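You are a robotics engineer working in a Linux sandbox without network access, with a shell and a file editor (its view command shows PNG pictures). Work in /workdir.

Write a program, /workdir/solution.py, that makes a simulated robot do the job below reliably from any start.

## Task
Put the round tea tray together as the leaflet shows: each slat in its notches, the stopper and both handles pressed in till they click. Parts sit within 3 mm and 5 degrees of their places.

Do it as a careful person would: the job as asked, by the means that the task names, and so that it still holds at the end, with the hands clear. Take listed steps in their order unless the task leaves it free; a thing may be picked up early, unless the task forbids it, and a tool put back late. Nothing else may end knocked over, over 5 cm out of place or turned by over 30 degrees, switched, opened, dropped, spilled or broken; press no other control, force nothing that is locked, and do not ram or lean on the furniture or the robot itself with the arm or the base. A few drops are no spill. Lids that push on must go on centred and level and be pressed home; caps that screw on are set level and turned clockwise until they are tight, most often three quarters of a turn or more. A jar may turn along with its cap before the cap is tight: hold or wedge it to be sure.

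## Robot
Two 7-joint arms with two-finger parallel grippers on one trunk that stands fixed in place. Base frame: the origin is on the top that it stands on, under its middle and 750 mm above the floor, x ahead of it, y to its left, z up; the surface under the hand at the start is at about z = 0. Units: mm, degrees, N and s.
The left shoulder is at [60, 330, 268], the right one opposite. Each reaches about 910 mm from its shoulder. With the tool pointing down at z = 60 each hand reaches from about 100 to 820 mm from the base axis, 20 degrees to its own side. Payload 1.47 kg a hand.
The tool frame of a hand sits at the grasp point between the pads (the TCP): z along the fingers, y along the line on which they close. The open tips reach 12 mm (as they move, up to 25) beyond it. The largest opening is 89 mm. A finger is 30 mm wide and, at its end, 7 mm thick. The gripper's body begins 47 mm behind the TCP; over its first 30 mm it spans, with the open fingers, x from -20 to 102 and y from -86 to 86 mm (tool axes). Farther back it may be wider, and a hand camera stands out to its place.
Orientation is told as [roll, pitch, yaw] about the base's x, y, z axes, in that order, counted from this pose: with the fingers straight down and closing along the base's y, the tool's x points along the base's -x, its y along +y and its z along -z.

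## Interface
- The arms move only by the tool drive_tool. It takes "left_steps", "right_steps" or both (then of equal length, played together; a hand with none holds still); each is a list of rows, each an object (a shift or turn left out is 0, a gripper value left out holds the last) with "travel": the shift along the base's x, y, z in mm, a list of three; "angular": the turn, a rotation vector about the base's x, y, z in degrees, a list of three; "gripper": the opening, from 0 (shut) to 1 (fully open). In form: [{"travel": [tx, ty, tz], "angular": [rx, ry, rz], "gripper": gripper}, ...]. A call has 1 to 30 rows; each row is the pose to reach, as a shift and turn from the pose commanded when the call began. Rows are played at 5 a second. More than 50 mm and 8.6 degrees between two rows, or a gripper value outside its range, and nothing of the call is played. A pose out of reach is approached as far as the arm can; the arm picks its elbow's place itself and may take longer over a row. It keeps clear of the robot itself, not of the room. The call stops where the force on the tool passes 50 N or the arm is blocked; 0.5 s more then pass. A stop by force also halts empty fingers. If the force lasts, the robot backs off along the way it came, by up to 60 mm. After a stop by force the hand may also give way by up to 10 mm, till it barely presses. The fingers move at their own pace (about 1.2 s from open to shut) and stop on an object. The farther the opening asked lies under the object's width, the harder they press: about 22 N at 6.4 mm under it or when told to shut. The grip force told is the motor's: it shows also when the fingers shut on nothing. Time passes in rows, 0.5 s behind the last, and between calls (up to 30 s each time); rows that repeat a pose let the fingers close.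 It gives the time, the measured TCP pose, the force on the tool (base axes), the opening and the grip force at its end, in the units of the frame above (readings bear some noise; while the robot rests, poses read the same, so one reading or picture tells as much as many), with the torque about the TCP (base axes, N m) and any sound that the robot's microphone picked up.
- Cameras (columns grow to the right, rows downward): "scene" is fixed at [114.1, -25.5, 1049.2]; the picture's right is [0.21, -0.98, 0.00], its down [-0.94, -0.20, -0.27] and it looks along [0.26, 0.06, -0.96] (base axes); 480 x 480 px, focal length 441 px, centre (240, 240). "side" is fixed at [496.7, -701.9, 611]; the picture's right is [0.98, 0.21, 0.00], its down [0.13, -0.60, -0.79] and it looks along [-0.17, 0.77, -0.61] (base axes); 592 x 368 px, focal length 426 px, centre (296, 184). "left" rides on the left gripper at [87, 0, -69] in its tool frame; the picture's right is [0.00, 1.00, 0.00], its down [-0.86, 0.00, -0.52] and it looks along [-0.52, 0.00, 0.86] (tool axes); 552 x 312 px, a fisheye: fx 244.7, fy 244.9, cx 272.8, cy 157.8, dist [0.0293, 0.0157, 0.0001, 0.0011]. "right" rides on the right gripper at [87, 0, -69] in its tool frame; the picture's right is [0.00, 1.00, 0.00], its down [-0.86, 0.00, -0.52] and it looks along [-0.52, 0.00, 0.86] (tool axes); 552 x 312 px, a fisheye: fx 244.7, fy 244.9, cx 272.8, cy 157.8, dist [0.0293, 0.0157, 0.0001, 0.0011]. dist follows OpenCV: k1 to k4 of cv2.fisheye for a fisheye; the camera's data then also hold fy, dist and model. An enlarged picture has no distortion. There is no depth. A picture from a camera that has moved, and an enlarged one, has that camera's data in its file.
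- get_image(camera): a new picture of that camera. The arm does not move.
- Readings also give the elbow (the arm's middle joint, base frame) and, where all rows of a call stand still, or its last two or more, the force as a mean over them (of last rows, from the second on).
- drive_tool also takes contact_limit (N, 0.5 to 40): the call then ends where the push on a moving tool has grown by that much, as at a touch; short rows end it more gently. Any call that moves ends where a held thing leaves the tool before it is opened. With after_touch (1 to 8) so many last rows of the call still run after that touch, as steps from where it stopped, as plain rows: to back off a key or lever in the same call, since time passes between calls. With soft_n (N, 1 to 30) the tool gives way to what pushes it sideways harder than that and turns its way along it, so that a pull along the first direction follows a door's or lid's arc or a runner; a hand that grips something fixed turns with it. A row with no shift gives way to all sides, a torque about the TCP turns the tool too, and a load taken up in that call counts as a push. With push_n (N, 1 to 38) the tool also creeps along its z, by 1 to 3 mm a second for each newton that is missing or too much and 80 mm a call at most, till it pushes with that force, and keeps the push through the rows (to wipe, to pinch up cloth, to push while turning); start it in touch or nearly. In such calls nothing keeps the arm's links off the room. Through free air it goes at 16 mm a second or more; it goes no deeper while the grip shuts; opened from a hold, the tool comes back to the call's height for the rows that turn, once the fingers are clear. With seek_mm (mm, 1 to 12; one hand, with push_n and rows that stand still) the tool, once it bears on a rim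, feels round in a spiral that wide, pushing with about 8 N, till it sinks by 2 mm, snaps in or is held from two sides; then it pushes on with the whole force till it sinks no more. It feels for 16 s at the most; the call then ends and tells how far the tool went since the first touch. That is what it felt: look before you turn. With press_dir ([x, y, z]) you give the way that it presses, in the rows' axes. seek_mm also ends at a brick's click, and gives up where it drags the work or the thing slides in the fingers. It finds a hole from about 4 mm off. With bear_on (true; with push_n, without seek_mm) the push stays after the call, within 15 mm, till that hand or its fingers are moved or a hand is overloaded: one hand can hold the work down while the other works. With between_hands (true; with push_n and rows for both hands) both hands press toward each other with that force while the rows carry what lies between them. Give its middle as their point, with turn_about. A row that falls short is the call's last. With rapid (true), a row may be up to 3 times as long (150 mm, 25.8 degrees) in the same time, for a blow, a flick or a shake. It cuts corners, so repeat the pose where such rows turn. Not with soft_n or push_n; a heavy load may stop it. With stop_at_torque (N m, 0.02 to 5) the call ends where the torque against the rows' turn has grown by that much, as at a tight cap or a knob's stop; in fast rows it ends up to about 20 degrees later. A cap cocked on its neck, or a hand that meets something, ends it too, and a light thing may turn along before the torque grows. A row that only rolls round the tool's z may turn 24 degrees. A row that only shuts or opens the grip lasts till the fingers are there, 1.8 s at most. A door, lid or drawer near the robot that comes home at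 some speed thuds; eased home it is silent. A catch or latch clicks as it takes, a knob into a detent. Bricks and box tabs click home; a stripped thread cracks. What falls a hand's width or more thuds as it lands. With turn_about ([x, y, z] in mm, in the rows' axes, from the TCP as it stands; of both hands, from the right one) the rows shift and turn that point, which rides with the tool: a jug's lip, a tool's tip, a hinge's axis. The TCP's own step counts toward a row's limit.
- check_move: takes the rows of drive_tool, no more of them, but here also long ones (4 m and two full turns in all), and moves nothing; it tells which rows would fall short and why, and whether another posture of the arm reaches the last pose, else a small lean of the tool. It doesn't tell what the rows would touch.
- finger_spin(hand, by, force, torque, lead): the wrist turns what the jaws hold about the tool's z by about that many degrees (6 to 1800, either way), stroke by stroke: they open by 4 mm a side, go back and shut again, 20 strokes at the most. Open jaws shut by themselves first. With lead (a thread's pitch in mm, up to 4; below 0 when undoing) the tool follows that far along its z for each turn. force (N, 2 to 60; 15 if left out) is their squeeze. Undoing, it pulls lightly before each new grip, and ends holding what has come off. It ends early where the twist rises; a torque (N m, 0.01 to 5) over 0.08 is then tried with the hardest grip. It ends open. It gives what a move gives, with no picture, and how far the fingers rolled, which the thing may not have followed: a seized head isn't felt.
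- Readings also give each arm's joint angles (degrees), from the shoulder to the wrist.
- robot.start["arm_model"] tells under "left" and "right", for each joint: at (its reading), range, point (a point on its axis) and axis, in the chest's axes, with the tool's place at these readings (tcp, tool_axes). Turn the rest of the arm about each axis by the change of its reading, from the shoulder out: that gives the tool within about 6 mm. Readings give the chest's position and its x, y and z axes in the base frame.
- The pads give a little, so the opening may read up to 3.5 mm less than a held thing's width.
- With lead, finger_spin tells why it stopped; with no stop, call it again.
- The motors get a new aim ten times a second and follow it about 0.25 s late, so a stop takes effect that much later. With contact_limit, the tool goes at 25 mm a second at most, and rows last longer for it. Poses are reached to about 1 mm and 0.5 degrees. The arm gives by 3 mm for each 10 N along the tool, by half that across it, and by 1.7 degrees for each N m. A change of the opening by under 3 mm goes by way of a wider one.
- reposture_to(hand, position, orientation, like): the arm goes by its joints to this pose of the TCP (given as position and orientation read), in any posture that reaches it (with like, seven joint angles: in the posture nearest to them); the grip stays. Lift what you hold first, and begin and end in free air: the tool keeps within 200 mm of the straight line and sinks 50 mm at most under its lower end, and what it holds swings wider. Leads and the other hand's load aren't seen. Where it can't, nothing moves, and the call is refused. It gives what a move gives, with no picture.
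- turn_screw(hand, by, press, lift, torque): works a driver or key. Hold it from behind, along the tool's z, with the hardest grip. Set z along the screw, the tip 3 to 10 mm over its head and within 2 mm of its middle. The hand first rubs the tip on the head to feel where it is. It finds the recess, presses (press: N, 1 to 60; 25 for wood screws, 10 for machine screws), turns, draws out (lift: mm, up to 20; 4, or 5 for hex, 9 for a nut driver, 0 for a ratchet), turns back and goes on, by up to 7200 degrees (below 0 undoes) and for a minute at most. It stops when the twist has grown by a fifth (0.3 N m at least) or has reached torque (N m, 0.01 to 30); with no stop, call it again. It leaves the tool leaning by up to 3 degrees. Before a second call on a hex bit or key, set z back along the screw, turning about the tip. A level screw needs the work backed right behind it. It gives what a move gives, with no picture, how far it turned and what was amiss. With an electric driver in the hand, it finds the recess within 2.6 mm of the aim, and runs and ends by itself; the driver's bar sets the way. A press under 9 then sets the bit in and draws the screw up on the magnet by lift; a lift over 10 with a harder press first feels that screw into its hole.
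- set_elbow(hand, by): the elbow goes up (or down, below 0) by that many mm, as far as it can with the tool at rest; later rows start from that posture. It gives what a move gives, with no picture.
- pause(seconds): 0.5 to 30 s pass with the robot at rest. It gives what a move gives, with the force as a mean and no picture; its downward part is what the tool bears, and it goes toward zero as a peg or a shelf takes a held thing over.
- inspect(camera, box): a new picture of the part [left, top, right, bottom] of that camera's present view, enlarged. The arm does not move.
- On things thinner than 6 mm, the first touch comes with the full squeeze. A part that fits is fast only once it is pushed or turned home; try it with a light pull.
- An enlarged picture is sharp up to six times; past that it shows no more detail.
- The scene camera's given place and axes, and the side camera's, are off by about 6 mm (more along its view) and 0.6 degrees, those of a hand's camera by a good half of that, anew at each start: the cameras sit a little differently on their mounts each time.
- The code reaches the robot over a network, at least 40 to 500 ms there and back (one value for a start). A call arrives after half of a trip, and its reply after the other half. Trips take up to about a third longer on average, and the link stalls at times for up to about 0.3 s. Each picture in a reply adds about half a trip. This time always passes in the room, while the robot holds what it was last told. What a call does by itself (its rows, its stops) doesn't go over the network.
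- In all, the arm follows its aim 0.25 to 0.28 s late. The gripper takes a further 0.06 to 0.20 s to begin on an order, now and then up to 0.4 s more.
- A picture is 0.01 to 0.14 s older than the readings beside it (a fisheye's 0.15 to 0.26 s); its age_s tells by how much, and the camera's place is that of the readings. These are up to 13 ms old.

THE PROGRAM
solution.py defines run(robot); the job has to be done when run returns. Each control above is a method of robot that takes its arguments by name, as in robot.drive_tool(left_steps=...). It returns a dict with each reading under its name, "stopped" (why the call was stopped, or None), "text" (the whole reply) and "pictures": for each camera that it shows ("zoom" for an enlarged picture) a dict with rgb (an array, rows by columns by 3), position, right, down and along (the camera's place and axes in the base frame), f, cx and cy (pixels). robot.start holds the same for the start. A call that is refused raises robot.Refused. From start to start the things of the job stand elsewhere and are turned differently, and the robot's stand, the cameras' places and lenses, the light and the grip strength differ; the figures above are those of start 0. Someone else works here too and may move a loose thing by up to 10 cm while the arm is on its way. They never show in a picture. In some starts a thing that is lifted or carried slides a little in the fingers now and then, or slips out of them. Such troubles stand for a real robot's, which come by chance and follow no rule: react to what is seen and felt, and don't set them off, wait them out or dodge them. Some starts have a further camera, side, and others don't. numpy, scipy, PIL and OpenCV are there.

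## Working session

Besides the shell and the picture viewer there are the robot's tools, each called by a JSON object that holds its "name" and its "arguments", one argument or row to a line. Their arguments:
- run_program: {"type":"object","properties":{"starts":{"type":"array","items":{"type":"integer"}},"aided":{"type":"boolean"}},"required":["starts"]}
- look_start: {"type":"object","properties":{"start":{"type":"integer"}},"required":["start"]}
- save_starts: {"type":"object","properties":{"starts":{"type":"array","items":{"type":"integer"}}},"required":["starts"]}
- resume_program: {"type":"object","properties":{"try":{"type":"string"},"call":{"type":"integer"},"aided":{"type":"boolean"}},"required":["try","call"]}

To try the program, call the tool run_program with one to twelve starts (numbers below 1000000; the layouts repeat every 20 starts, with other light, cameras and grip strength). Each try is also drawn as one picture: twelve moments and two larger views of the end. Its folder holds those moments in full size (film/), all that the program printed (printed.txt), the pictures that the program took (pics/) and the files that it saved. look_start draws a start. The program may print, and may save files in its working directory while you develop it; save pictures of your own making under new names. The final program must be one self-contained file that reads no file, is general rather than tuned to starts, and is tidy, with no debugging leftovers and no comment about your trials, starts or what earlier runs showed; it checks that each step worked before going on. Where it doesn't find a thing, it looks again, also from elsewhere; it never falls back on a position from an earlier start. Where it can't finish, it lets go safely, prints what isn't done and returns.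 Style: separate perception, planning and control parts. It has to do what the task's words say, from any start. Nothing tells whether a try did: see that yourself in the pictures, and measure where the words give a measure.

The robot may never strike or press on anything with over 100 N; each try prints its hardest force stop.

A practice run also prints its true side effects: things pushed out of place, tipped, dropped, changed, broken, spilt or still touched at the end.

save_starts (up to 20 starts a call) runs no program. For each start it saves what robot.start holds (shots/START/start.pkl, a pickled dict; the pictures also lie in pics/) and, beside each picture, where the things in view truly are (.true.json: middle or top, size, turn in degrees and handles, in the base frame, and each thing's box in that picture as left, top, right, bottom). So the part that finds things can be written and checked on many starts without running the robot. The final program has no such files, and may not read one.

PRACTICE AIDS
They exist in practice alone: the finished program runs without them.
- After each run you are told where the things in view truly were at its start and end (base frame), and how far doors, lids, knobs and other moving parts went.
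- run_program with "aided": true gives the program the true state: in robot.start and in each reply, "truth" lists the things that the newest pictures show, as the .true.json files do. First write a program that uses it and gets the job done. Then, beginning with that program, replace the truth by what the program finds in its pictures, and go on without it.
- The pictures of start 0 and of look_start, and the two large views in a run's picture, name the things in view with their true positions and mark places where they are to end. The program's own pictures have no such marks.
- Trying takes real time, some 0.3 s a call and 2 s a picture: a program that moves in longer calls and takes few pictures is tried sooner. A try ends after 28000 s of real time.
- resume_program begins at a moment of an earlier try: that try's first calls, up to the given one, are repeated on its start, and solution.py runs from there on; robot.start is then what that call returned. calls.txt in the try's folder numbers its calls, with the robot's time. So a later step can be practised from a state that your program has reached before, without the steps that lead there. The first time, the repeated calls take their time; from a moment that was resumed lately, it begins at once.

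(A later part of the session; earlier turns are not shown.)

```bash
cd /workdir; cat src/60_job*
```

```text
# ======================================================================
# The job
# ======================================================================

ATTEMPTS = 16
# Survey stations on one side: the camera's x and y, and the x on the table at which it looks.
STATIONS = ((430, 130, 400), (470, 330, 500), (400, 330, 290))
STATION_SHIFTS = ((0, 0), (-50, -40), (30, 30))
# Waiting places of a tool, from its shoulder: ahead, outward and up.
WAITING = ((250, 0, 70), (270, 90, 130), (150, 220, 90), (300, 30, 260), (60, 280, 120))
SEATED = 2.8                    # mm above its place from which on a part has entered its seat
PRESS_FORCES = (8, 8, 12, 18, 26)
SEAT_SIZE, SEAT_ANGLE = (6.0, 4.2, 3.6), 4.2    # how far off a long part may seem in its seat: mm along its axes, degrees


def surroundings(fit, margin=18):
    """Points round a part, for framing it in a picture."""
    return fit.box(margin).corners()[0]


class Team:
    """Both hands at the bench: getting about, and looking."""

    def __init__(self, robot):
        self.link = Link(robot)
        self.hands = [Hand(self.link, "right"), Hand(self.link, "left")]
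        self.bench = Bench([hand.arm for hand in self.hands], [hand.q for hand in self.hands])
        self.link.on_snap = self.bench.heed

    def partner(self, hand):
        return self.hands[hand is self.hands[0]]

    def nearest(self, point):
        """Both hands, the one whose shoulder is nearer first."""
        return sorted(self.hands, key=lambda hand: np.linalg.norm(hand.arm.shoulder - point))

    def space(self, hand, alone=False):
        other = self.partner(hand)
        return Space(hand.arm, self.bench.airspace(), hand.opening, hand.load,
                     None if alone else other.arm.obstacle(other.q, other.load))

    def step_aside(self, hand, coming=None):
        """Sends a hand to a waiting place that is clear of the other arm, also in a posture that this is to take."""
        space, other = self.space(hand), self.partner(hand)
        future = other.arm.obstacle(other.q if coming is None else coming, other.load)
        for room, (ahead, outward, up) in itertools.product((40, 15), WAITING):
            T = pose(hand.arm.shoulder + (ahead, np.sign(hand.arm.shoulder[1]) * outward, up), tool_rotation(180))
            there = gap(T, hand.T)[0] < 10
            q = hand.q if there else space.posture(T, 5)
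            if q is not None and hand.arm.room(q, future) > room:
                return None if there else hand.travel(space, q)
        raise Blocked(f"the {hand.side} hand finds no place to wait")

    def go(self, hand, q, alone=True):
        """Takes a hand to a posture, if alone then once the other is out of its way; tells whether it got there."""
        try:
            if alone:
                self.step_aside(self.partner(hand), q)
            hand.travel(self.space(hand), q)
        except Blocked:
            return False
        return True

    def views(self, hand, points, distance, count, taken=(), options=CLOSE_VIEWS, apart=25, alone=True, hidden=None):
        """The pictures taken so far of some points, and more from other directions till there are count;
        hidden may rule out places of the camera. Beside the other hand, the arm makes no wide swings."""
        space, views, target = self.space(hand, alone), list(taken), points.mean(0)
        shields = [] if alone else [self.partner(hand).boxes]
        for yaw, pitch, farther in options:
            if len(views) >= count:
                break
            T = viewpoint(target, distance * farther, heading(target - hand.arm.shoulder) + 180 + yaw, pitch)
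            eye = (T @ CAMERA_MOUNT)[:3, 3]
            if any(angle_between(eye - target, view.T[:3, 3] - target) < apart for view in views) \
                    or self.bench.fixed.clearance(np.linspace(target, eye, 20)[5:]).min() < 0 \
                    or any(shield.hides(points, eye).mean() > 0.3 for shield in shields) or (hidden and hidden(eye)):
                continue
            q = space.posture(T, 10, near=hand.q)
            if q is not None and (alone or np.abs(q - hand.q).max() < 100) and self.go(hand, q, alone):
                views.append(hand.look(points, shields))
        return views

    def survey(self, shift, stereo=False):
        """Pictures of the whole table; with stereo, three at each station from which heights can be told."""
        stations = []
        for hand, (x, y, ahead) in itertools.product(self.hands, STATIONS):
            outward = np.sign(hand.arm.shoulder[1]) * Y
            R = tool_rotation(180, 31.2 + np.degrees(np.arctan2(ahead - x, 450)))
            T = pose(np.array([x + shift[0], 0, 450]) + (y + shift[1]) * outward - R @ CAMERA_MOUNT[:3, 3], R)
            steps = [shifted(T, -40 * X), shifted(T, -40 * outward)] if stereo else []
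            q = self.space(hand, alone=True).posture(T, 5, then=steps)
            if q is not None and self.go(hand, q):
                stations.append([hand.look()])
                for step in steps:
                    hand.line(step, 45)
                    stations[-1].append(hand.look())
        return stations

    def prepare(self):
        """Finds the tub and what stands around it, calibrates both cameras on the tub, and spots the parts."""
        for hand in self.hands:
            q = hand.arm.raised(hand.q, 335)
            if q is not None:
                hand.hop(q)
        for shift in STATION_SHIFTS:
            stations = self.survey(shift, stereo=True)
            self.bench.tub = spot_tub([views[0] for views in stations]) if len(stations) > 3 else None
            if self.bench.tub is not None:
                break
        else:
            raise Setback("the tub was not found")
        self.bench.take_in(np.vstack([tall_points(views) for views in stations]), margin=14)
        for hand in self.hands:
            self.calibrate(hand)
        self.bench.take_in(np.vstack([tall_points(views) for views in stations]), margin=4)
        overview = [views[0] for views in stations]
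        self.bench.clutter, self.bench.greys = clutter_map(overview), grey_things(overview)
        self.bench.loose = spot_parts(overview, [place.shape for place in self.bench.places], self.bench.may_hold_parts)
        self.bench.bound()

    def tub_outline(self):
        return apply(self.bench.tub, ring(125, 25, 16))

    def calibrate(self, hand):
        for distance in (270, 310, 250):
            views = self.views(hand, self.tub_outline(), distance, 5, options=ROUND_VIEWS, apart=15)
            fit = measure_tub(self.bench.tub, views, rough=True, calibrate=True)
            if len(views) >= 3 and fit.support > 0.55:
                hand.camera_error, self.bench.tub = fit.mount, fit.T
                return
            self.spot_tub_again()
        raise Setback(f"the {hand.side} camera could not be calibrated")

    def spot_tub_again(self):
        for shift in STATION_SHIFTS:
            T = spot_tub([views[0] for views in self.survey(shift)])
            if T is not None:
                self.bench.tub = min((T @ S for S in HALF_TURN), key=lambda T: gap(T, self.bench.tub)[1])
                return
        raise Setback("the tub was not found")

    def find_tub(self, hand, count=2, taken=()):
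        """Measures the tub anew, seeking it over the whole table if it has gone; returns the pictures."""
        for _ in range(3):
            views = self.views(hand, self.tub_outline(), 250, count, taken, apart=35)
            fit = max((measure_tub(self.bench.tub, views, self.bench.covers(), rough) for rough in (False, True)),
                      key=lambda fit: fit.support)
            if fit.support > 0.5:
                self.bench.tub = fit.T
                return views
            self.spot_tub_again()
            taken = ()
        raise Setback("the tub could not be measured")

    def spot_on_tray(self, shape):
        """Looks for a part that has fallen on the tray."""
        bench, views = self.bench, self.find_tub(self.hands[0], 3)
        for view in views:
            view.shields += [fit.box() for fit in bench.fitted_parts() if fit.shape.coloured_like(shape)]
        for found in spot_parts(views, [shape], bench.on_tray, bench.solids(), level=TUB_HEIGHT + 7):
            bench.loose = [fit for fit in bench.loose if fit.shape is not shape or not bench.on_tray(fit.T[:3, 3])]
            bench.loose.append(found)

    def spot_parts_again(self, missing, shift):
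        """Surveys the table anew for the missing parts that were not yet measured from close by,
        and looks on the tray for the first of them."""
        bench, overview = self.bench, [views[0] for views in self.survey(shift)]
        if overview:
            bench.loose, bench.greys = [fit for fit in bench.loose if fit.measured], grey_things(overview)
            wanted = list((Counter(missing) - Counter(fit.shape for fit in bench.loose)).elements())
            bench.loose += spot_parts(overview, wanted, bench.may_hold_parts, bench.solids())
        if bench.fitted:
            self.spot_on_tray(missing[0])

    def close_views(self, fit):
        """Two pictures of a loose part, if possible from where the tub hides little of it."""
        def hidden(eye):
            return any(screen.hides(apply(fit.T, fit.shape.outline), eye).mean() > 0.25 for screen in screens)

        views = []
        for screens, hand in itertools.product((self.bench.screens(fit), []), self.nearest(fit.T[:3, 3])):
            views = self.views(hand, surroundings(fit, 22), 166 + 0.4 * fit.shape.size[0], 2, views, hidden=hidden)
        return views

    def measure(self, rough, missing):
        """Books a loose part as close pictures show it; returns it, or None if it is not there, and the pictures."""
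        bench, views = self.bench, self.close_views(rough)
        fit = measure_part(rough, views, bench.covers(rough) + bench.screens(rough), missing, bench.solids())
        bench.loose = [other for other in bench.loose if other is not rough] + [fit] * (fit is not None)
        if fit is None and rough.measured and bench.on_tray(rough.T[:3, 3]):
            self.spot_on_tray(rough.shape)
        return fit, views

    def find_part(self, shape, missing):
        """A closely measured part of a shape, with its pictures; missing lists all shapes not yet fitted."""
        bench, shifts = self.bench, list(STATION_SHIFTS)
        for _ in range(12):
            known = [fit for fit in bench.loose if fit.shape is shape]
            if not known and len(shifts) < len(STATION_SHIFTS):
                known = [fit for fit in bench.loose if not fit.measured and fit.shape.resembles(shape)]
            if known:
                rough = min(known, key=lambda fit: bench.rank(fit) + abs(fit.shape.size[0] - shape.size[0]) / 50)
                fit, views = self.measure(rough, missing)
                if fit and fit.shape is shape:
                    return fit, views
            elif shifts:
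                self.spot_parts_again(missing, shifts.pop(0))
        for fit in bench.loose:
            fit.measured = False
        raise Lost("it was not found")


class Fitter(Team):
    """Picks up the parts, passes them between the hands, and fits them."""

    def clicked(self, place):
        return self.bench.snaps.get(place)

    def missing(self):
        return [place for place in self.bench.places if place not in self.bench.fitted]

    def missing_shapes(self):
        return [place.shape for place in self.missing()]

    def place_for(self, shape):
        return next(place for place in self.missing() if place.shape is shape)

    def holder(self):
        return next((hand for hand in self.hands if hand.held), None)

    def fetch(self, fit, views):
        """Returns a hand that has picked up a part. Where there is no room for the fingers, the part is nudged;
        if that has not helped, its neighbour is picked up instead."""
        hand, neighbour = self.pick(fit, views), self.bench.neighbour(fit)
        if hand is None and neighbour and self.bench.cramped:
            neighbour, views = self.measure(neighbour, self.missing_shapes())
            hand = neighbour and self.pick(neighbour, views)
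        if hand is None:
            self.bench.cramped = True
            self.make_room(fit)
            raise Setback("it lay too close to something to be gripped")
        return hand

    def pick(self, fit, views):
        """Picks up a measured part; returns the hand that holds it, or None if no grip was found."""
        planner, hands = Planner(self.bench, without=fit), {hand.arm: hand for hand in self.nearest(fit.T[:3, 3])}
        for _ in range(0 if self.bench.hemmed_in(fit) else 5):
            arm, reach = planner.picking(list(hands), fit, self.place_for(fit.shape))
            if reach is None:
                break
            hands[arm].open_to(reach.opening)
            if self.go(hands[arm], reach.q) and hands[arm].can_reach(reach.T):
                self.grasp(hands[arm], reach, fit, views, planner)
                return hands[arm]
            self.bench.mishaps.append(reach.T)
        return None

    def touch(self, fit, planner, way=0 * Z, behind=False):
        """Sets the shut finger tips of a hand on a part or behind it; returns the hand, or None if neither gets there."""
        for hand in self.nearest(fit.T[:3, 3]):
            for reach in itertools.islice(planner.touches(hand.arm, fit, way, behind), 0 if hand.held else 3):
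                hand.open_to(0)
                if not self.go(hand, reach.q) or not hand.can_reach(reach.T):
                    continue
                hand.feel(shifted(reach.T, 15 * Z), 8, 3) or hand.feel(shifted(reach.T, (0 if behind else -5) * Z), 1.2, 3)
                if hand.T[2, 3] - reach.T[2, 3] < 5:
                    return hand
                self.bench.mishaps.append(reach.T)
                hand.line(shifted(hand.aim, 50 * Z), 15)
        return None

    def slide(self, fit, planner, way, behind=False):
        """Slides a part a level way with the shut finger tips, and books about how far it went;
        tells whether a hand got there."""
        hand = self.touch(fit, planner, way, behind)
        if hand is None:
            return False
        start, gone = hand.aim, way / 2
        if behind:
            hand.feel(shifted(start, way + 3 * unit(way)), 2.5, 4)
            hand.line(shifted(hand.aim, -3 * unit(way)))
            gone = (hand.aim - start)[:3, 3]
        else:
            hand.wipe(way)
        hand.line(shifted(hand.aim, 50 * Z), 15)
        fit.T = shifted(fit.T, gone)
        return True

    def make_room(self, fit):
        """Moves a part a little toward open ground. If it cannot, the next try heeds fewer obstacles."""
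        planner = Planner(self.bench, without=fit)
        for way, behind in planner.nudges(fit):
            if self.slide(fit, planner, way, behind):
                self.bench.nudged.append((way, behind))
< truncated lines 295-350 >
...and, views):
        """Measures how a part sits in a hand. The other hand's camera looks too if the part seems to have slid,
        and at a handle, whose pins one camera cannot place well enough."""
        hand.check_hold()
        held, tool, firm = hand.held, hand.T, None
        expected = tool @ held.T
        fit = measure_held(held.shape, expected, tool, held.width, views)
        if len(views) == 1:
            firm = check_held(held.shape, expected, tool, views[0])
            if firm.support < max(0.45, fit.support - 0.1) or gap(firm.T, expected)[0] > 1.8:
                firm = None
            if firm is None or held.shape is HANDLE:
                views = self.views(self.partner(hand), surroundings(hand.part, 14), 210, 3, views, apart=35, alone=False)
                fit = measure_held(held.shape, expected, tool, held.width, views)
        if fit.support > 0.4 and len(views) > 1:
            held.T = inv(tool) @ fit.T
        elif firm:
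            held.T = inv(tool) @ blend(expected, firm.T, 0.6)
        else:
            raise Misheld("it was not made out in the fingers")

    def pass_over(self, giver, place):
        """Passes a part to the other hand, and returns that."""
        taker, held = self.partner(giver), giver.held
        passings = Planner(self.bench).passings(giver.arm, taker.arm, place, held.T, held.width)
        for giving, taking in itertools.islice(passings, 4):
            taker.open_to(taking.opening)
            if self.go(giver, giving.q) and self.go(taker, taking.q, alone=False):
                break
        else:
            raise Misheld("it cannot be fitted from this grip")
        around, grip = surroundings(giver.part), taking.grip
        views = [giver.look(around, [taker.boxes]), taker.look(around, [giver.boxes])]
        if held.shape.kind == "slat":
            upright, rolled = (measure_held(held.shape, giver.part.T @ spin(roll * X), giver.T, held.width, views)
                               for roll in (0, 90))
            if rolled.support > upright.support + 0.1:
                held.roll_over()
        self.examine(giver, views)
        T = min((giver.part.T @ S @ grip.T for S in held.shape.symmetries), key=lambda T: gap(T, taking.T)[1])
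        if gap(T, taking.T)[1] > 20 or not hands_clear(inv(giver.T) @ T, held.width, grip.width, 1.0):
            raise Setback("it sits otherwise in the fingers than planned")
        self.bench.mishaps.append(giving.T)
        if taker.line(backed(T, 50), 15) or taker.feel(backed(T, 14), 10, 4) or taker.feel(T, 2, 3):
            raise Setback("the taking hand met something")
        giver.check_hold()
        taker.close_on(held.shape, grip, T)
        giver.let_go(SPARE_OPENING)
        giver.line(backed(giver.aim, 50), 20)
        taker.check_hold()
        self.bench.mishaps.pop()
        return taker

    def line_up(self, hand, place):
        """Brings a part over its place and measures both there; returns the hand and its tool pose for fitting."""
        for _ in range(6):
            reach = Planner(self.bench).fitting(hand.arm, place, hand.held.T, hand.held.width)
            if reach is None:
                hand = self.pass_over(hand, place)
                continue
            if not self.go(hand, reach.q):
                self.bench.mishaps.append(reach.T)
                continue
            view = hand.look()
            self.examine(hand, [view])
            tub = measure_tub(self.bench.tub, [view], self.bench.covers() + [hand.part.box()], turn=0.3)
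            if tub.support < 0.4 or gap(tub.T, self.bench.tub)[0] > 2.5:
                self.find_tub(hand)
                continue
            self.bench.tub = blend(self.bench.tub, tub.T, 0.6)
            aims = Planner(self.bench).aims(place, hand.held.T, hand.held.width)
            T = min(aims, key=lambda T: gap(T, reach.T)[1], default=None)
            if T is not None and gap(T, reach.T)[1] < 25:
                return hand, T
        raise Misheld("it could not be lined up with its place")

    def lower(self, hand, place, T):
        """Lowers a held part toward tool pose T, with a light push where it rubs; tells whether it is in its seat."""
        def seated():
            hand.check_hold()
            return hand.T[2, 3] - T[2, 3] < SEATED or self.clicked(place)

        for _ in range(3):
            hand.feel(shifted(T, -4 * Z), 1.0, 6)
            if seated():
                return True
            height = hand.T[2, 3]
            hand.line(shifted(hand.aim, -2.5 * Z), 1.0, rest=3)
            if hand.force[2] > 2.5 or height - hand.T[2, 3] < 1:
                break
        if place.clicks and not seated():
            hand.seek()
        return seated()

    def seat(self, hand, place, T):
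        """Brings a held part into its seat. Where it catches, it is tried again to the side to which the edge pushes."""
        hand.line(shifted(T, (hand.T[2, 3] - T[2, 3]) * Z), 15)
        if hand.feel(shifted(T, (place.depth + 4) * Z), 6, 4):
            hand.check_hold()
            raise Setback("it met something above its place")
        aside = np.zeros(3)
        for guess in (X, -X) if place.clicks else (X, -X, Y, -Y, 0 * X):
            if self.lower(hand, place, shifted(T, aside)):
                return
            push = hand.force * (1, 1, 0)
            aside = aside + 1.2 * unit(push) if np.linalg.norm(push) > 1.3 else 1.8 * self.bench.tub[:3, :3] @ guess
            hand.line(shifted(hand.aim, (T[2, 3] + place.depth + 5 - hand.T[2, 3]) * Z), 4)
            hand.line(shifted(T, aside + (place.depth + 2.5) * Z))
        raise Setback("it did not go in")

    def press(self, hand, place):
        """Presses straight down, harder each time, till a snap fit has clicked. If that pops open, it is eased first."""
        top = hand.T[2, 3]
        for force in PRESS_FORCES:
            if self.clicked(place) or hand.T[2, 3] < top - 14:
                return
            if self.clicked(place) is not None:
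                hand.line(shifted(hand.aim, 3 * Z), 1.5)
                self.bench.snaps[place], force = None, PRESS_FORCES[0]
            hand.feel(shifted(hand.aim, -(5 + 0.6 * force) * Z), 1.0, force)

    def insert(self, hand, place, T):
        """Seats a part, presses it home if it is to click, lets go, and books it."""
        if place.clicks:
            self.bench.snaps[place] = None
        self.seat(hand, place, T)
        if place.clicks:
            self.press(hand, place)
        elif hand.force[2] > 2.5:
            hand.line(shifted(hand.aim, (hand.T[2, 3] - hand.aim[2, 3]) * Z))
        hand.let_go(LEAST_SPARE if place.shape.kind == "slat" else SPARE_OPENING)
        hand.line(shifted(hand.aim, 35 * Z), 20)
        self.bench.fitted[place] = inv(self.bench.tub) @ self.bench.goal(place)
        self.secure()

    def secure(self):
        """Presses with shut finger tips on each fitted part that has not clicked or has popped open again.
        One that does not click then is booked as loose."""
        for place in list(self.bench.fitted):
            if place.clicks and not self.clicked(place):
                fit = Fit(self.bench.goal(place), place.shape)
                self.bench.unbook(place, fit)
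                hand = self.touch(fit, Planner(self.bench, without=fit))
                if hand:
                    self.press(hand, place)
                    hand.line(shifted(hand.aim, 50 * Z), 15)
                if not self.clicked(place):
                    raise Misheld(f"a {place.shape.name} did not click")
                self.bench.book(place, fit)

    def judge(self, place, views, rough=None):
        """A long part's pose near its place, and whether it sits in its seat there."""
        goal = self.bench.tub @ place.T
        fit = measure_fitted(place.shape, goal, views, self.bench.covers(place, rough))
        offset = np.linalg.norm(apply(inv(goal), fit.T[:3, 3]) / SEAT_SIZE)
        return fit, fit.support > 0.4 and offset < 1 and place.shape.error(fit.T, goal)[1] < SEAT_ANGLE

    def fell_in(self, rough, views):
        """Books a long part as fitted if it has fallen straight into its seat; tells whether it has."""
        for place in self.missing():
            distance, angle = rough.shape.error(rough.T, self.bench.tub @ place.T)
            if place.shape is rough.shape and place.shape.long and distance < 8 and angle < 30:
                fit, sits = self.judge(place, views, rough)
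                if sits:
                    rough.T = fit.T
                    self.bench.book(place, rough)
                    return True
        return False

    def confirm(self, hand, place):
        """Looks at a part that was let go in its place, and books it as it is found: fitted, or loose again."""
        views = self.find_tub(hand, 2, [hand.look()])
        if not place.clicks and not self.verify(place, views, hand):
            raise Setback("it does not sit in its place")

    def verify(self, place, views, hand):
        """Books a part as the pictures, and more of them if in doubt, show it; tells whether it sits in its place."""
        fit, sits = self.judge(place, views)
        if not sits:
            fit, sits = self.judge(place, self.find_tub(hand, len(views) + 2, views))
        if sits:
            self.bench.fitted[place] = inv(self.bench.tub) @ fit.T
        else:
            self.bench.unbook(place, fit)
        return sits

    def put_down(self, hand):
        """Lays the held part on the table, if possible so that it can then be taken in a grip that serves."""
        held, planner, place = hand.held, Planner(self.bench), self.place_for(hand.held.shape)
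        restings = partial(planner.restings, hand.arm, held.shape, held.T, held.width)
        options = list(restings(level=True)) or list(restings(level=False))
        handy = (reach for reach in options[:10]
                 if planner.picking(self.bench.arms, Fit(reach.T @ held.T, held.shape), place, any_grip=False)[0])
        for reach in itertools.islice(itertools.chain(handy, options), 6):
            if self.go(hand, reach.q):
                hand.feel(shifted(reach.T, 25 * Z), 5, 3) or hand.feel(shifted(reach.T, -8 * Z), 1.5, 3)
                self.bench.loose.append(hand.part)
                hand.let_go(SPARE_OPENING)
                hand.line(shifted(hand.aim, 50 * Z), 20)
                return

    def withdraw(self):
        """Draws both hands back into free air."""
        for hand in sorted(self.hands, key=lambda hand: hand.held is not None):
            space = self.space(hand)
            if space.clearances(hand.q).min() < 0:
                if not hand.held:
                    hand.open_to(hand.opening + LEAST_SPARE)
                    hand.feel(backed(hand.aim, 60), 8, 8)
                hand.feel(shifted(hand.aim, max(5 - space.hand_room(hand.aim), 1) * Z), 8, 8)

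    def recover(self, setback):
        """Gets ready for a new attempt. A part that is held badly is laid down; so is one that will not go in,
        and the tray is then searched for another that lies in its way."""
        try:
            if isinstance(setback, Dropped):
                self.bench.forget(setback.shape)
            self.withdraw()
            hand = self.holder()
            if hand:
                hand.check_hold()
                held = hand.held
                held.setbacks += 1
                if isinstance(setback, Misheld) or held.setbacks > 2:
                    self.put_down(hand)
                if held.setbacks > 2 and not hand.held:
                    self.spot_on_tray(held.shape)
        except (Dropped, Misheld) as further:
            self.recover(further)
        except Setback:
            self.withdraw()

    def attempt(self, place):
        """One go at finding, picking up and fitting a part."""
        hand = self.holder()
        if hand is None:
            fit, views = self.find_part(place.shape, self.missing_shapes())
            if self.fell_in(fit, views):
                return
            hand = self.fetch(fit, views)
        self.secure()
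        if hand.held.shape is not place.shape:
            raise Misheld(f"a {hand.held.shape.name} has to be laid aside first")
        hand, T = self.line_up(hand, place)
        self.insert(hand, place, T)
        self.confirm(hand, place)

    def fill(self, place):
        """Fits one part, after any earlier one that has come loose; tells whether that worked."""
        attempts = ATTEMPTS
        while attempts > 0 and place not in self.bench.fitted:
            try:
                self.attempt(self.missing()[0])
            except Setback as setback:
                print(f"{place.shape.name}: {setback}")
                attempts -= setback.weight
                self.recover(setback)
        return place in self.bench.fitted

    def review(self):
        """Looks over the tray; slats that are out of their seats are booked as loose."""
        with suppress(Misheld):
            self.secure()
        hand = self.hands[0]
        views = self.find_tub(hand, 3)
        for place in list(self.bench.fitted):
            if place.shape.kind == "slat":
                self.verify(place, views, hand)

    def true_up(self, limit):
        """Slides the slat that lies farthest off its place back there, if that is over limit mm; tells whether it did."""
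        slat, way = self.bench.stray_slat()
        slat.T = shifted(slat.T, 2 * Z)
        return np.linalg.norm(way) > limit and self.slide(slat, Planner(self.bench), way)

    def assemble(self, places, limit):
        """Fills places in their order till a review finds the parts seated and the slats true; tells whether it did."""
        for rounds_left in range(4, -1, -1):
            if not all(self.fill(place) for place in self.missing() if place in places):
                return False
            self.review()
            if not set(self.missing()) & set(places) and not (rounds_left and self.true_up(limit)):
                return True
        return False

    def finish(self):
        """Lays down what is still held, and takes both hands away from the table."""
        self.recover(Misheld())
        for hand in self.hands:
            with suppress(Setback):
                self.step_aside(hand)


def run(robot):
    fitter = Fitter(robot)
    try:
        fitter.prepare()
        if fitter.assemble([place for place in fitter.bench.places if place.shape is not HANDLE], limit=2.0):
            fitter.assemble(fitter.bench.places, limit=2.6)
    except (Setback, ValueError, cv2.error) as error:
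        print(f"Stopped: {error}")
    finally:
        fitter.finish()
    missing = [shape.name for shape in fitter.missing_shapes()]
    if missing:
        print(f"Not fitted: {', '.join(missing)}")
    elif np.linalg.norm(fitter.bench.stray_slat()[1]) > 3:
        print("All parts are fitted, but a slat seems to lie over 3 mm off its place.")
    else:
        print("The tray is put together.")
```

```bash
cd /workdir; sed -n 290,355p src/60_job.py; cat dev/inject.py; cat runs/036_start944/printed.txt; cat runs/036_start949/printed.txt;  cat runs/036_start956/printed.txt
```

```text
        """Moves a part a little toward open ground. If it cannot, the next try heeds fewer obstacles."""
        planner = Planner(self.bench, without=fit)
        for way, behind in planner.nudges(fit):
            if self.slide(fit, planner, way, behind):
                self.bench.nudged.append((way, behind))
                self.bench.bumps.clear()
                return
        self.bench.doubt_obstacles(fit)

    def grasp(self, hand, reach, fit, views, planner):
        """From above a part: makes sure that it is still there, grips it and lifts it."""
        self.bench.mishaps.append(reach.T)
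        view, covers = hand.look(surroundings(fit)), self.bench.covers(fit) + self.bench.screens(fit)
        check = fit_part(fit.shape, fit.T, [view], (7, 4, 2.5, 2, 2), freedom=(20, 20, 0.5, 0.5, 0.5, 15), covers=covers)
        if check.support < 0.3 or np.linalg.norm(check.T[:2, 3] - fit.T[:2, 3]) > 3.5:
            raise Setback("it has moved")
        part = fit_part(fit.shape, fit.T, views + [view], (3, 2, 1.5, 1.5), rise=4, covers=covers).on_table()
        T = shifted(reach.T, part[:3, 3] - fit.T[:3, 3])
        if hand.feel(backed(T, 14), 10, 5) or hand.feel(T, 1.5, 3):
            if (T[:3, 3] - hand.T[:3, 3]) @ T[:3, 2] > (2.0 if fit.shape is HANDLE else 3.5):
                self.bench.bumps.append(hand.touched())
                raise Setback("the fingers met something on the way down")
        hand.close_on(fit.shape, reach.grip, T)
        self.bench.loose.remove(fit)
        self.lift(hand, planner.lifting(hand.aim, fit))
        self.bench.mishaps.pop()
        self.bench.bumps, self.bench.nudged, self.bench.cramped = [], [], False

    def lift(self, hand, poses):
        """Lifts a part through some poses. One that catches, or stays wedged in something, is let go where it lay."""
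        start, (*first, clear, high) = hand.aim, poses
        stuck = any(hand.feel(T, 3, 8) for T in first)
        if not stuck:
            hand.feel(clear, 3, 8, rest=4)
            hand.check_hold()
            stuck = (hand.burdened() and not self.work_free(hand, (first or [start])[-1])) or hand.feel(high, 8, 8)
        hand.check_hold()
        if stuck:
            hand.feel(start, 3, 4)
            self.bench.loose.append(hand.part)
            hand.let_go(SPARE_OPENING)
            raise Setback("it is caught on something")

    def work_free(self, hand, start):
        """Levers a wedged part up about each end in turn and waggles it; tells whether it came free."""
        part, size = start @ hand.held.T, hand.held.shape.size
        for end in (1, -1, 1, -1):
            hand.feel(start, 2, 4)
            foot = apply(part, end * size[0] / 2 * X)
            foot[2] = apply(part, hand.held.shape.corners)[:, 2].min()
            tipped = swung(start, foot, 9 * end * np.cross(Z, part[:3, 0]))
            for yaw in (0, 3.5, -3.5, 0):
                hand.line(swung(tipped, apply(part, end * size[0] / 3 * X), yaw * Z), 1.5)
            hand.feel(shifted(tipped, 8 * Z), 3, 8, rest=4)
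            hand.check_hold()
            if not hand.burdened():
                return True
            hand.feel(tipped, 3, 4)
        return False

    def examine(self, hand, views):
        """Measures how a part sits in a hand. The other hand's camera looks too if the part seems to have slid,
        and at a handle, whose pins one camera cannot place well enough."""
        hand.check_hold()
        held, tool, firm = hand.held, hand.T, None
        expected = tool @ held.T
_RNG=[None,None]; _SEEN={}
_call2=Link.call
def _truthful(self,name,**k):
    r=_call2(self,name,**k)
    try:
        tr=r.get('truth') or ()
        if isinstance(tr,dict): tr=tr.get('things',())
        for t in tr:
            if t['name'].endswith(('slat','bearer','handle','stopper','board')) and 'centre' in t:
                c=np.array(t['centre'],float); old=_SEEN.setdefault(t['name'],[]); new=not any(np.linalg.norm(c-o)<2.5 for o in old)
                if new and ((_WATCH[0] and t['name'].endswith(_WATCH[0])) or t['name'].endswith('board')): log('      TRUE',t['name'],c.round(1),t.get('yaw'),t.get('tilt'))
                if new: old.append(c)
    except Exception as e: log('truth?',repr(e),str(r.get('truth'))[:300])
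    return r
_WATCH=[None]
Link.call=_truthful
_line_up=Fitter.line_up
def _inject(self,hand,place):
    if _RNG[0] is None:
        _RNG[0]=np.random.default_rng(int(abs(sum(self.link.robot.start['left_joint angles']))*1000)); _RNG[1]=set(_RNG[0].choice(12,INJECT,replace=False))
    rng=_RNG[0]; n=self.bench.places.index(place); _WATCH[0]=None
    if n in _RNG[1]:
        _RNG[1].discard(n); mode=rng.choice(['lift','transit','transit','over'])
        reach=Planner(self.bench).fitting(hand.arm,place,hand.held.T,hand.held.width)
        if mode!='lift':
            goal=reach.T[:2,3] if reach else self.bench.tub[:2,3]; share=rng.uniform(.2,.95) if mode=='transit' else 1
            base=blend(hand.aim,reach.hover,share) if reach else shifted(hand.aim,np.r_[share*(goal-hand.aim[:2,3]),0])
            for up in (rng.uniform(0,30),60,110):
                T=shifted(base,np.r_[rng.normal(size=2)*(6 if mode=='transit' else 1),up]); q=self.space(hand,True).posture(T,4,near=hand.q)
                if q is not None and self.go(hand,q): break
        log('   INJECT',place.shape.name,mode,_pose(hand.part.T)); print('inject',n,mode); _WATCH[0]=place.shape.kind
        hand.open_to(hand.opening+12); hand.open_to(0); hand.check_hold()
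    return _line_up(self,hand,place)
Fitter.line_up=_inject
INJECT=5
_fill=Fitter.fill
def _popper(self,place):
    P=self.bench.places
    if place is P[11] and P[10] in self.bench.fitted and not _SEEN.get('popped'):
        _SEEN['popped']=[np.zeros(3)]; fit=Fit(self.bench.goal(P[10]),HANDLE); T=self.bench.fitted.pop(P[10])
        try:
            hand=self.touch(fit,Planner(self.bench))
            if hand:
                log('   INJECT pop'); hand.line(shifted(hand.aim,4*Z)); hand.line(shifted(hand.aim,22*Y)); hand.feel(shifted(hand.aim,-11*Z),2,3)
                hand.feel(shifted(hand.aim,-20*Y),1.5,6); hand.line(shifted(hand.aim,5*Y)); hand.line(shifted(hand.aim,50*Z)); print('inject pop',self.clicked(P[10]))
        except Setback as e: log('inject failed',e)
        self.bench.fitted[P[10]]=T
    return _fill(self,place)
Fitter.fill=_popper
INJECT=3
inject 4 lift
long pale slat: it slipped out of the fingers
long pale slat: the fingers met something on the way down
inject 5 lift
long pale slat: it slipped out of the fingers
inject 9 over
short pale slat: it slipped out of the fingers
short pale slat: the fingers met something on the way down
short pale slat: it lay too close to something to be gripped
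short pale slat: it has moved
short pale slat: it has moved
short pale slat: it has moved
short pale slat: it has moved
short pale slat: it has moved
short pale slat: it has moved
short pale slat: it has moved
short pale slat: it has moved
short pale slat: it has moved
short pale slat: the fingers did not close on it as they should
short pale slat: it slipped out of the fingers
short pale slat: it has moved
short pale slat: it has moved
Not fitted: short pale slat, handle, handle
leant: 0 calls 638 real 1740 cpu 112
inject 6 transit
short dark slat: it slipped out of the fingers
inject 10 lift
handle: it slipped out of the fingers
handle: the fingers met something on the way down
handle: it cannot be fitted from this grip
inject pop False
inject 11 transit
handle: it slipped out of the fingers
handle: it was not found
handle: it was not found
handle: it was not found
Not fitted: handle
leant: 0 calls 752 real 2164 cpu 161
inject 9 over
short pale slat: it slipped out of the fingers
inject 10 transit
handle: it slipped out of the fingers
handle: it lay too close to something to be gripped
handle: it lay too close to something to be gripped
inject pop False
inject 11 transit
handle: it slipped out of the fingers
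handle: the fingers met something on the way down
handle: it lay too close to something to be gripped
handle: it has moved
handle: it was not found
handle: it was not found
handle: it lay too close to something to be gripped
handle: it was not found
Not fitted: handle
leant: 0 calls 1000 real 2629 cpu 235
```

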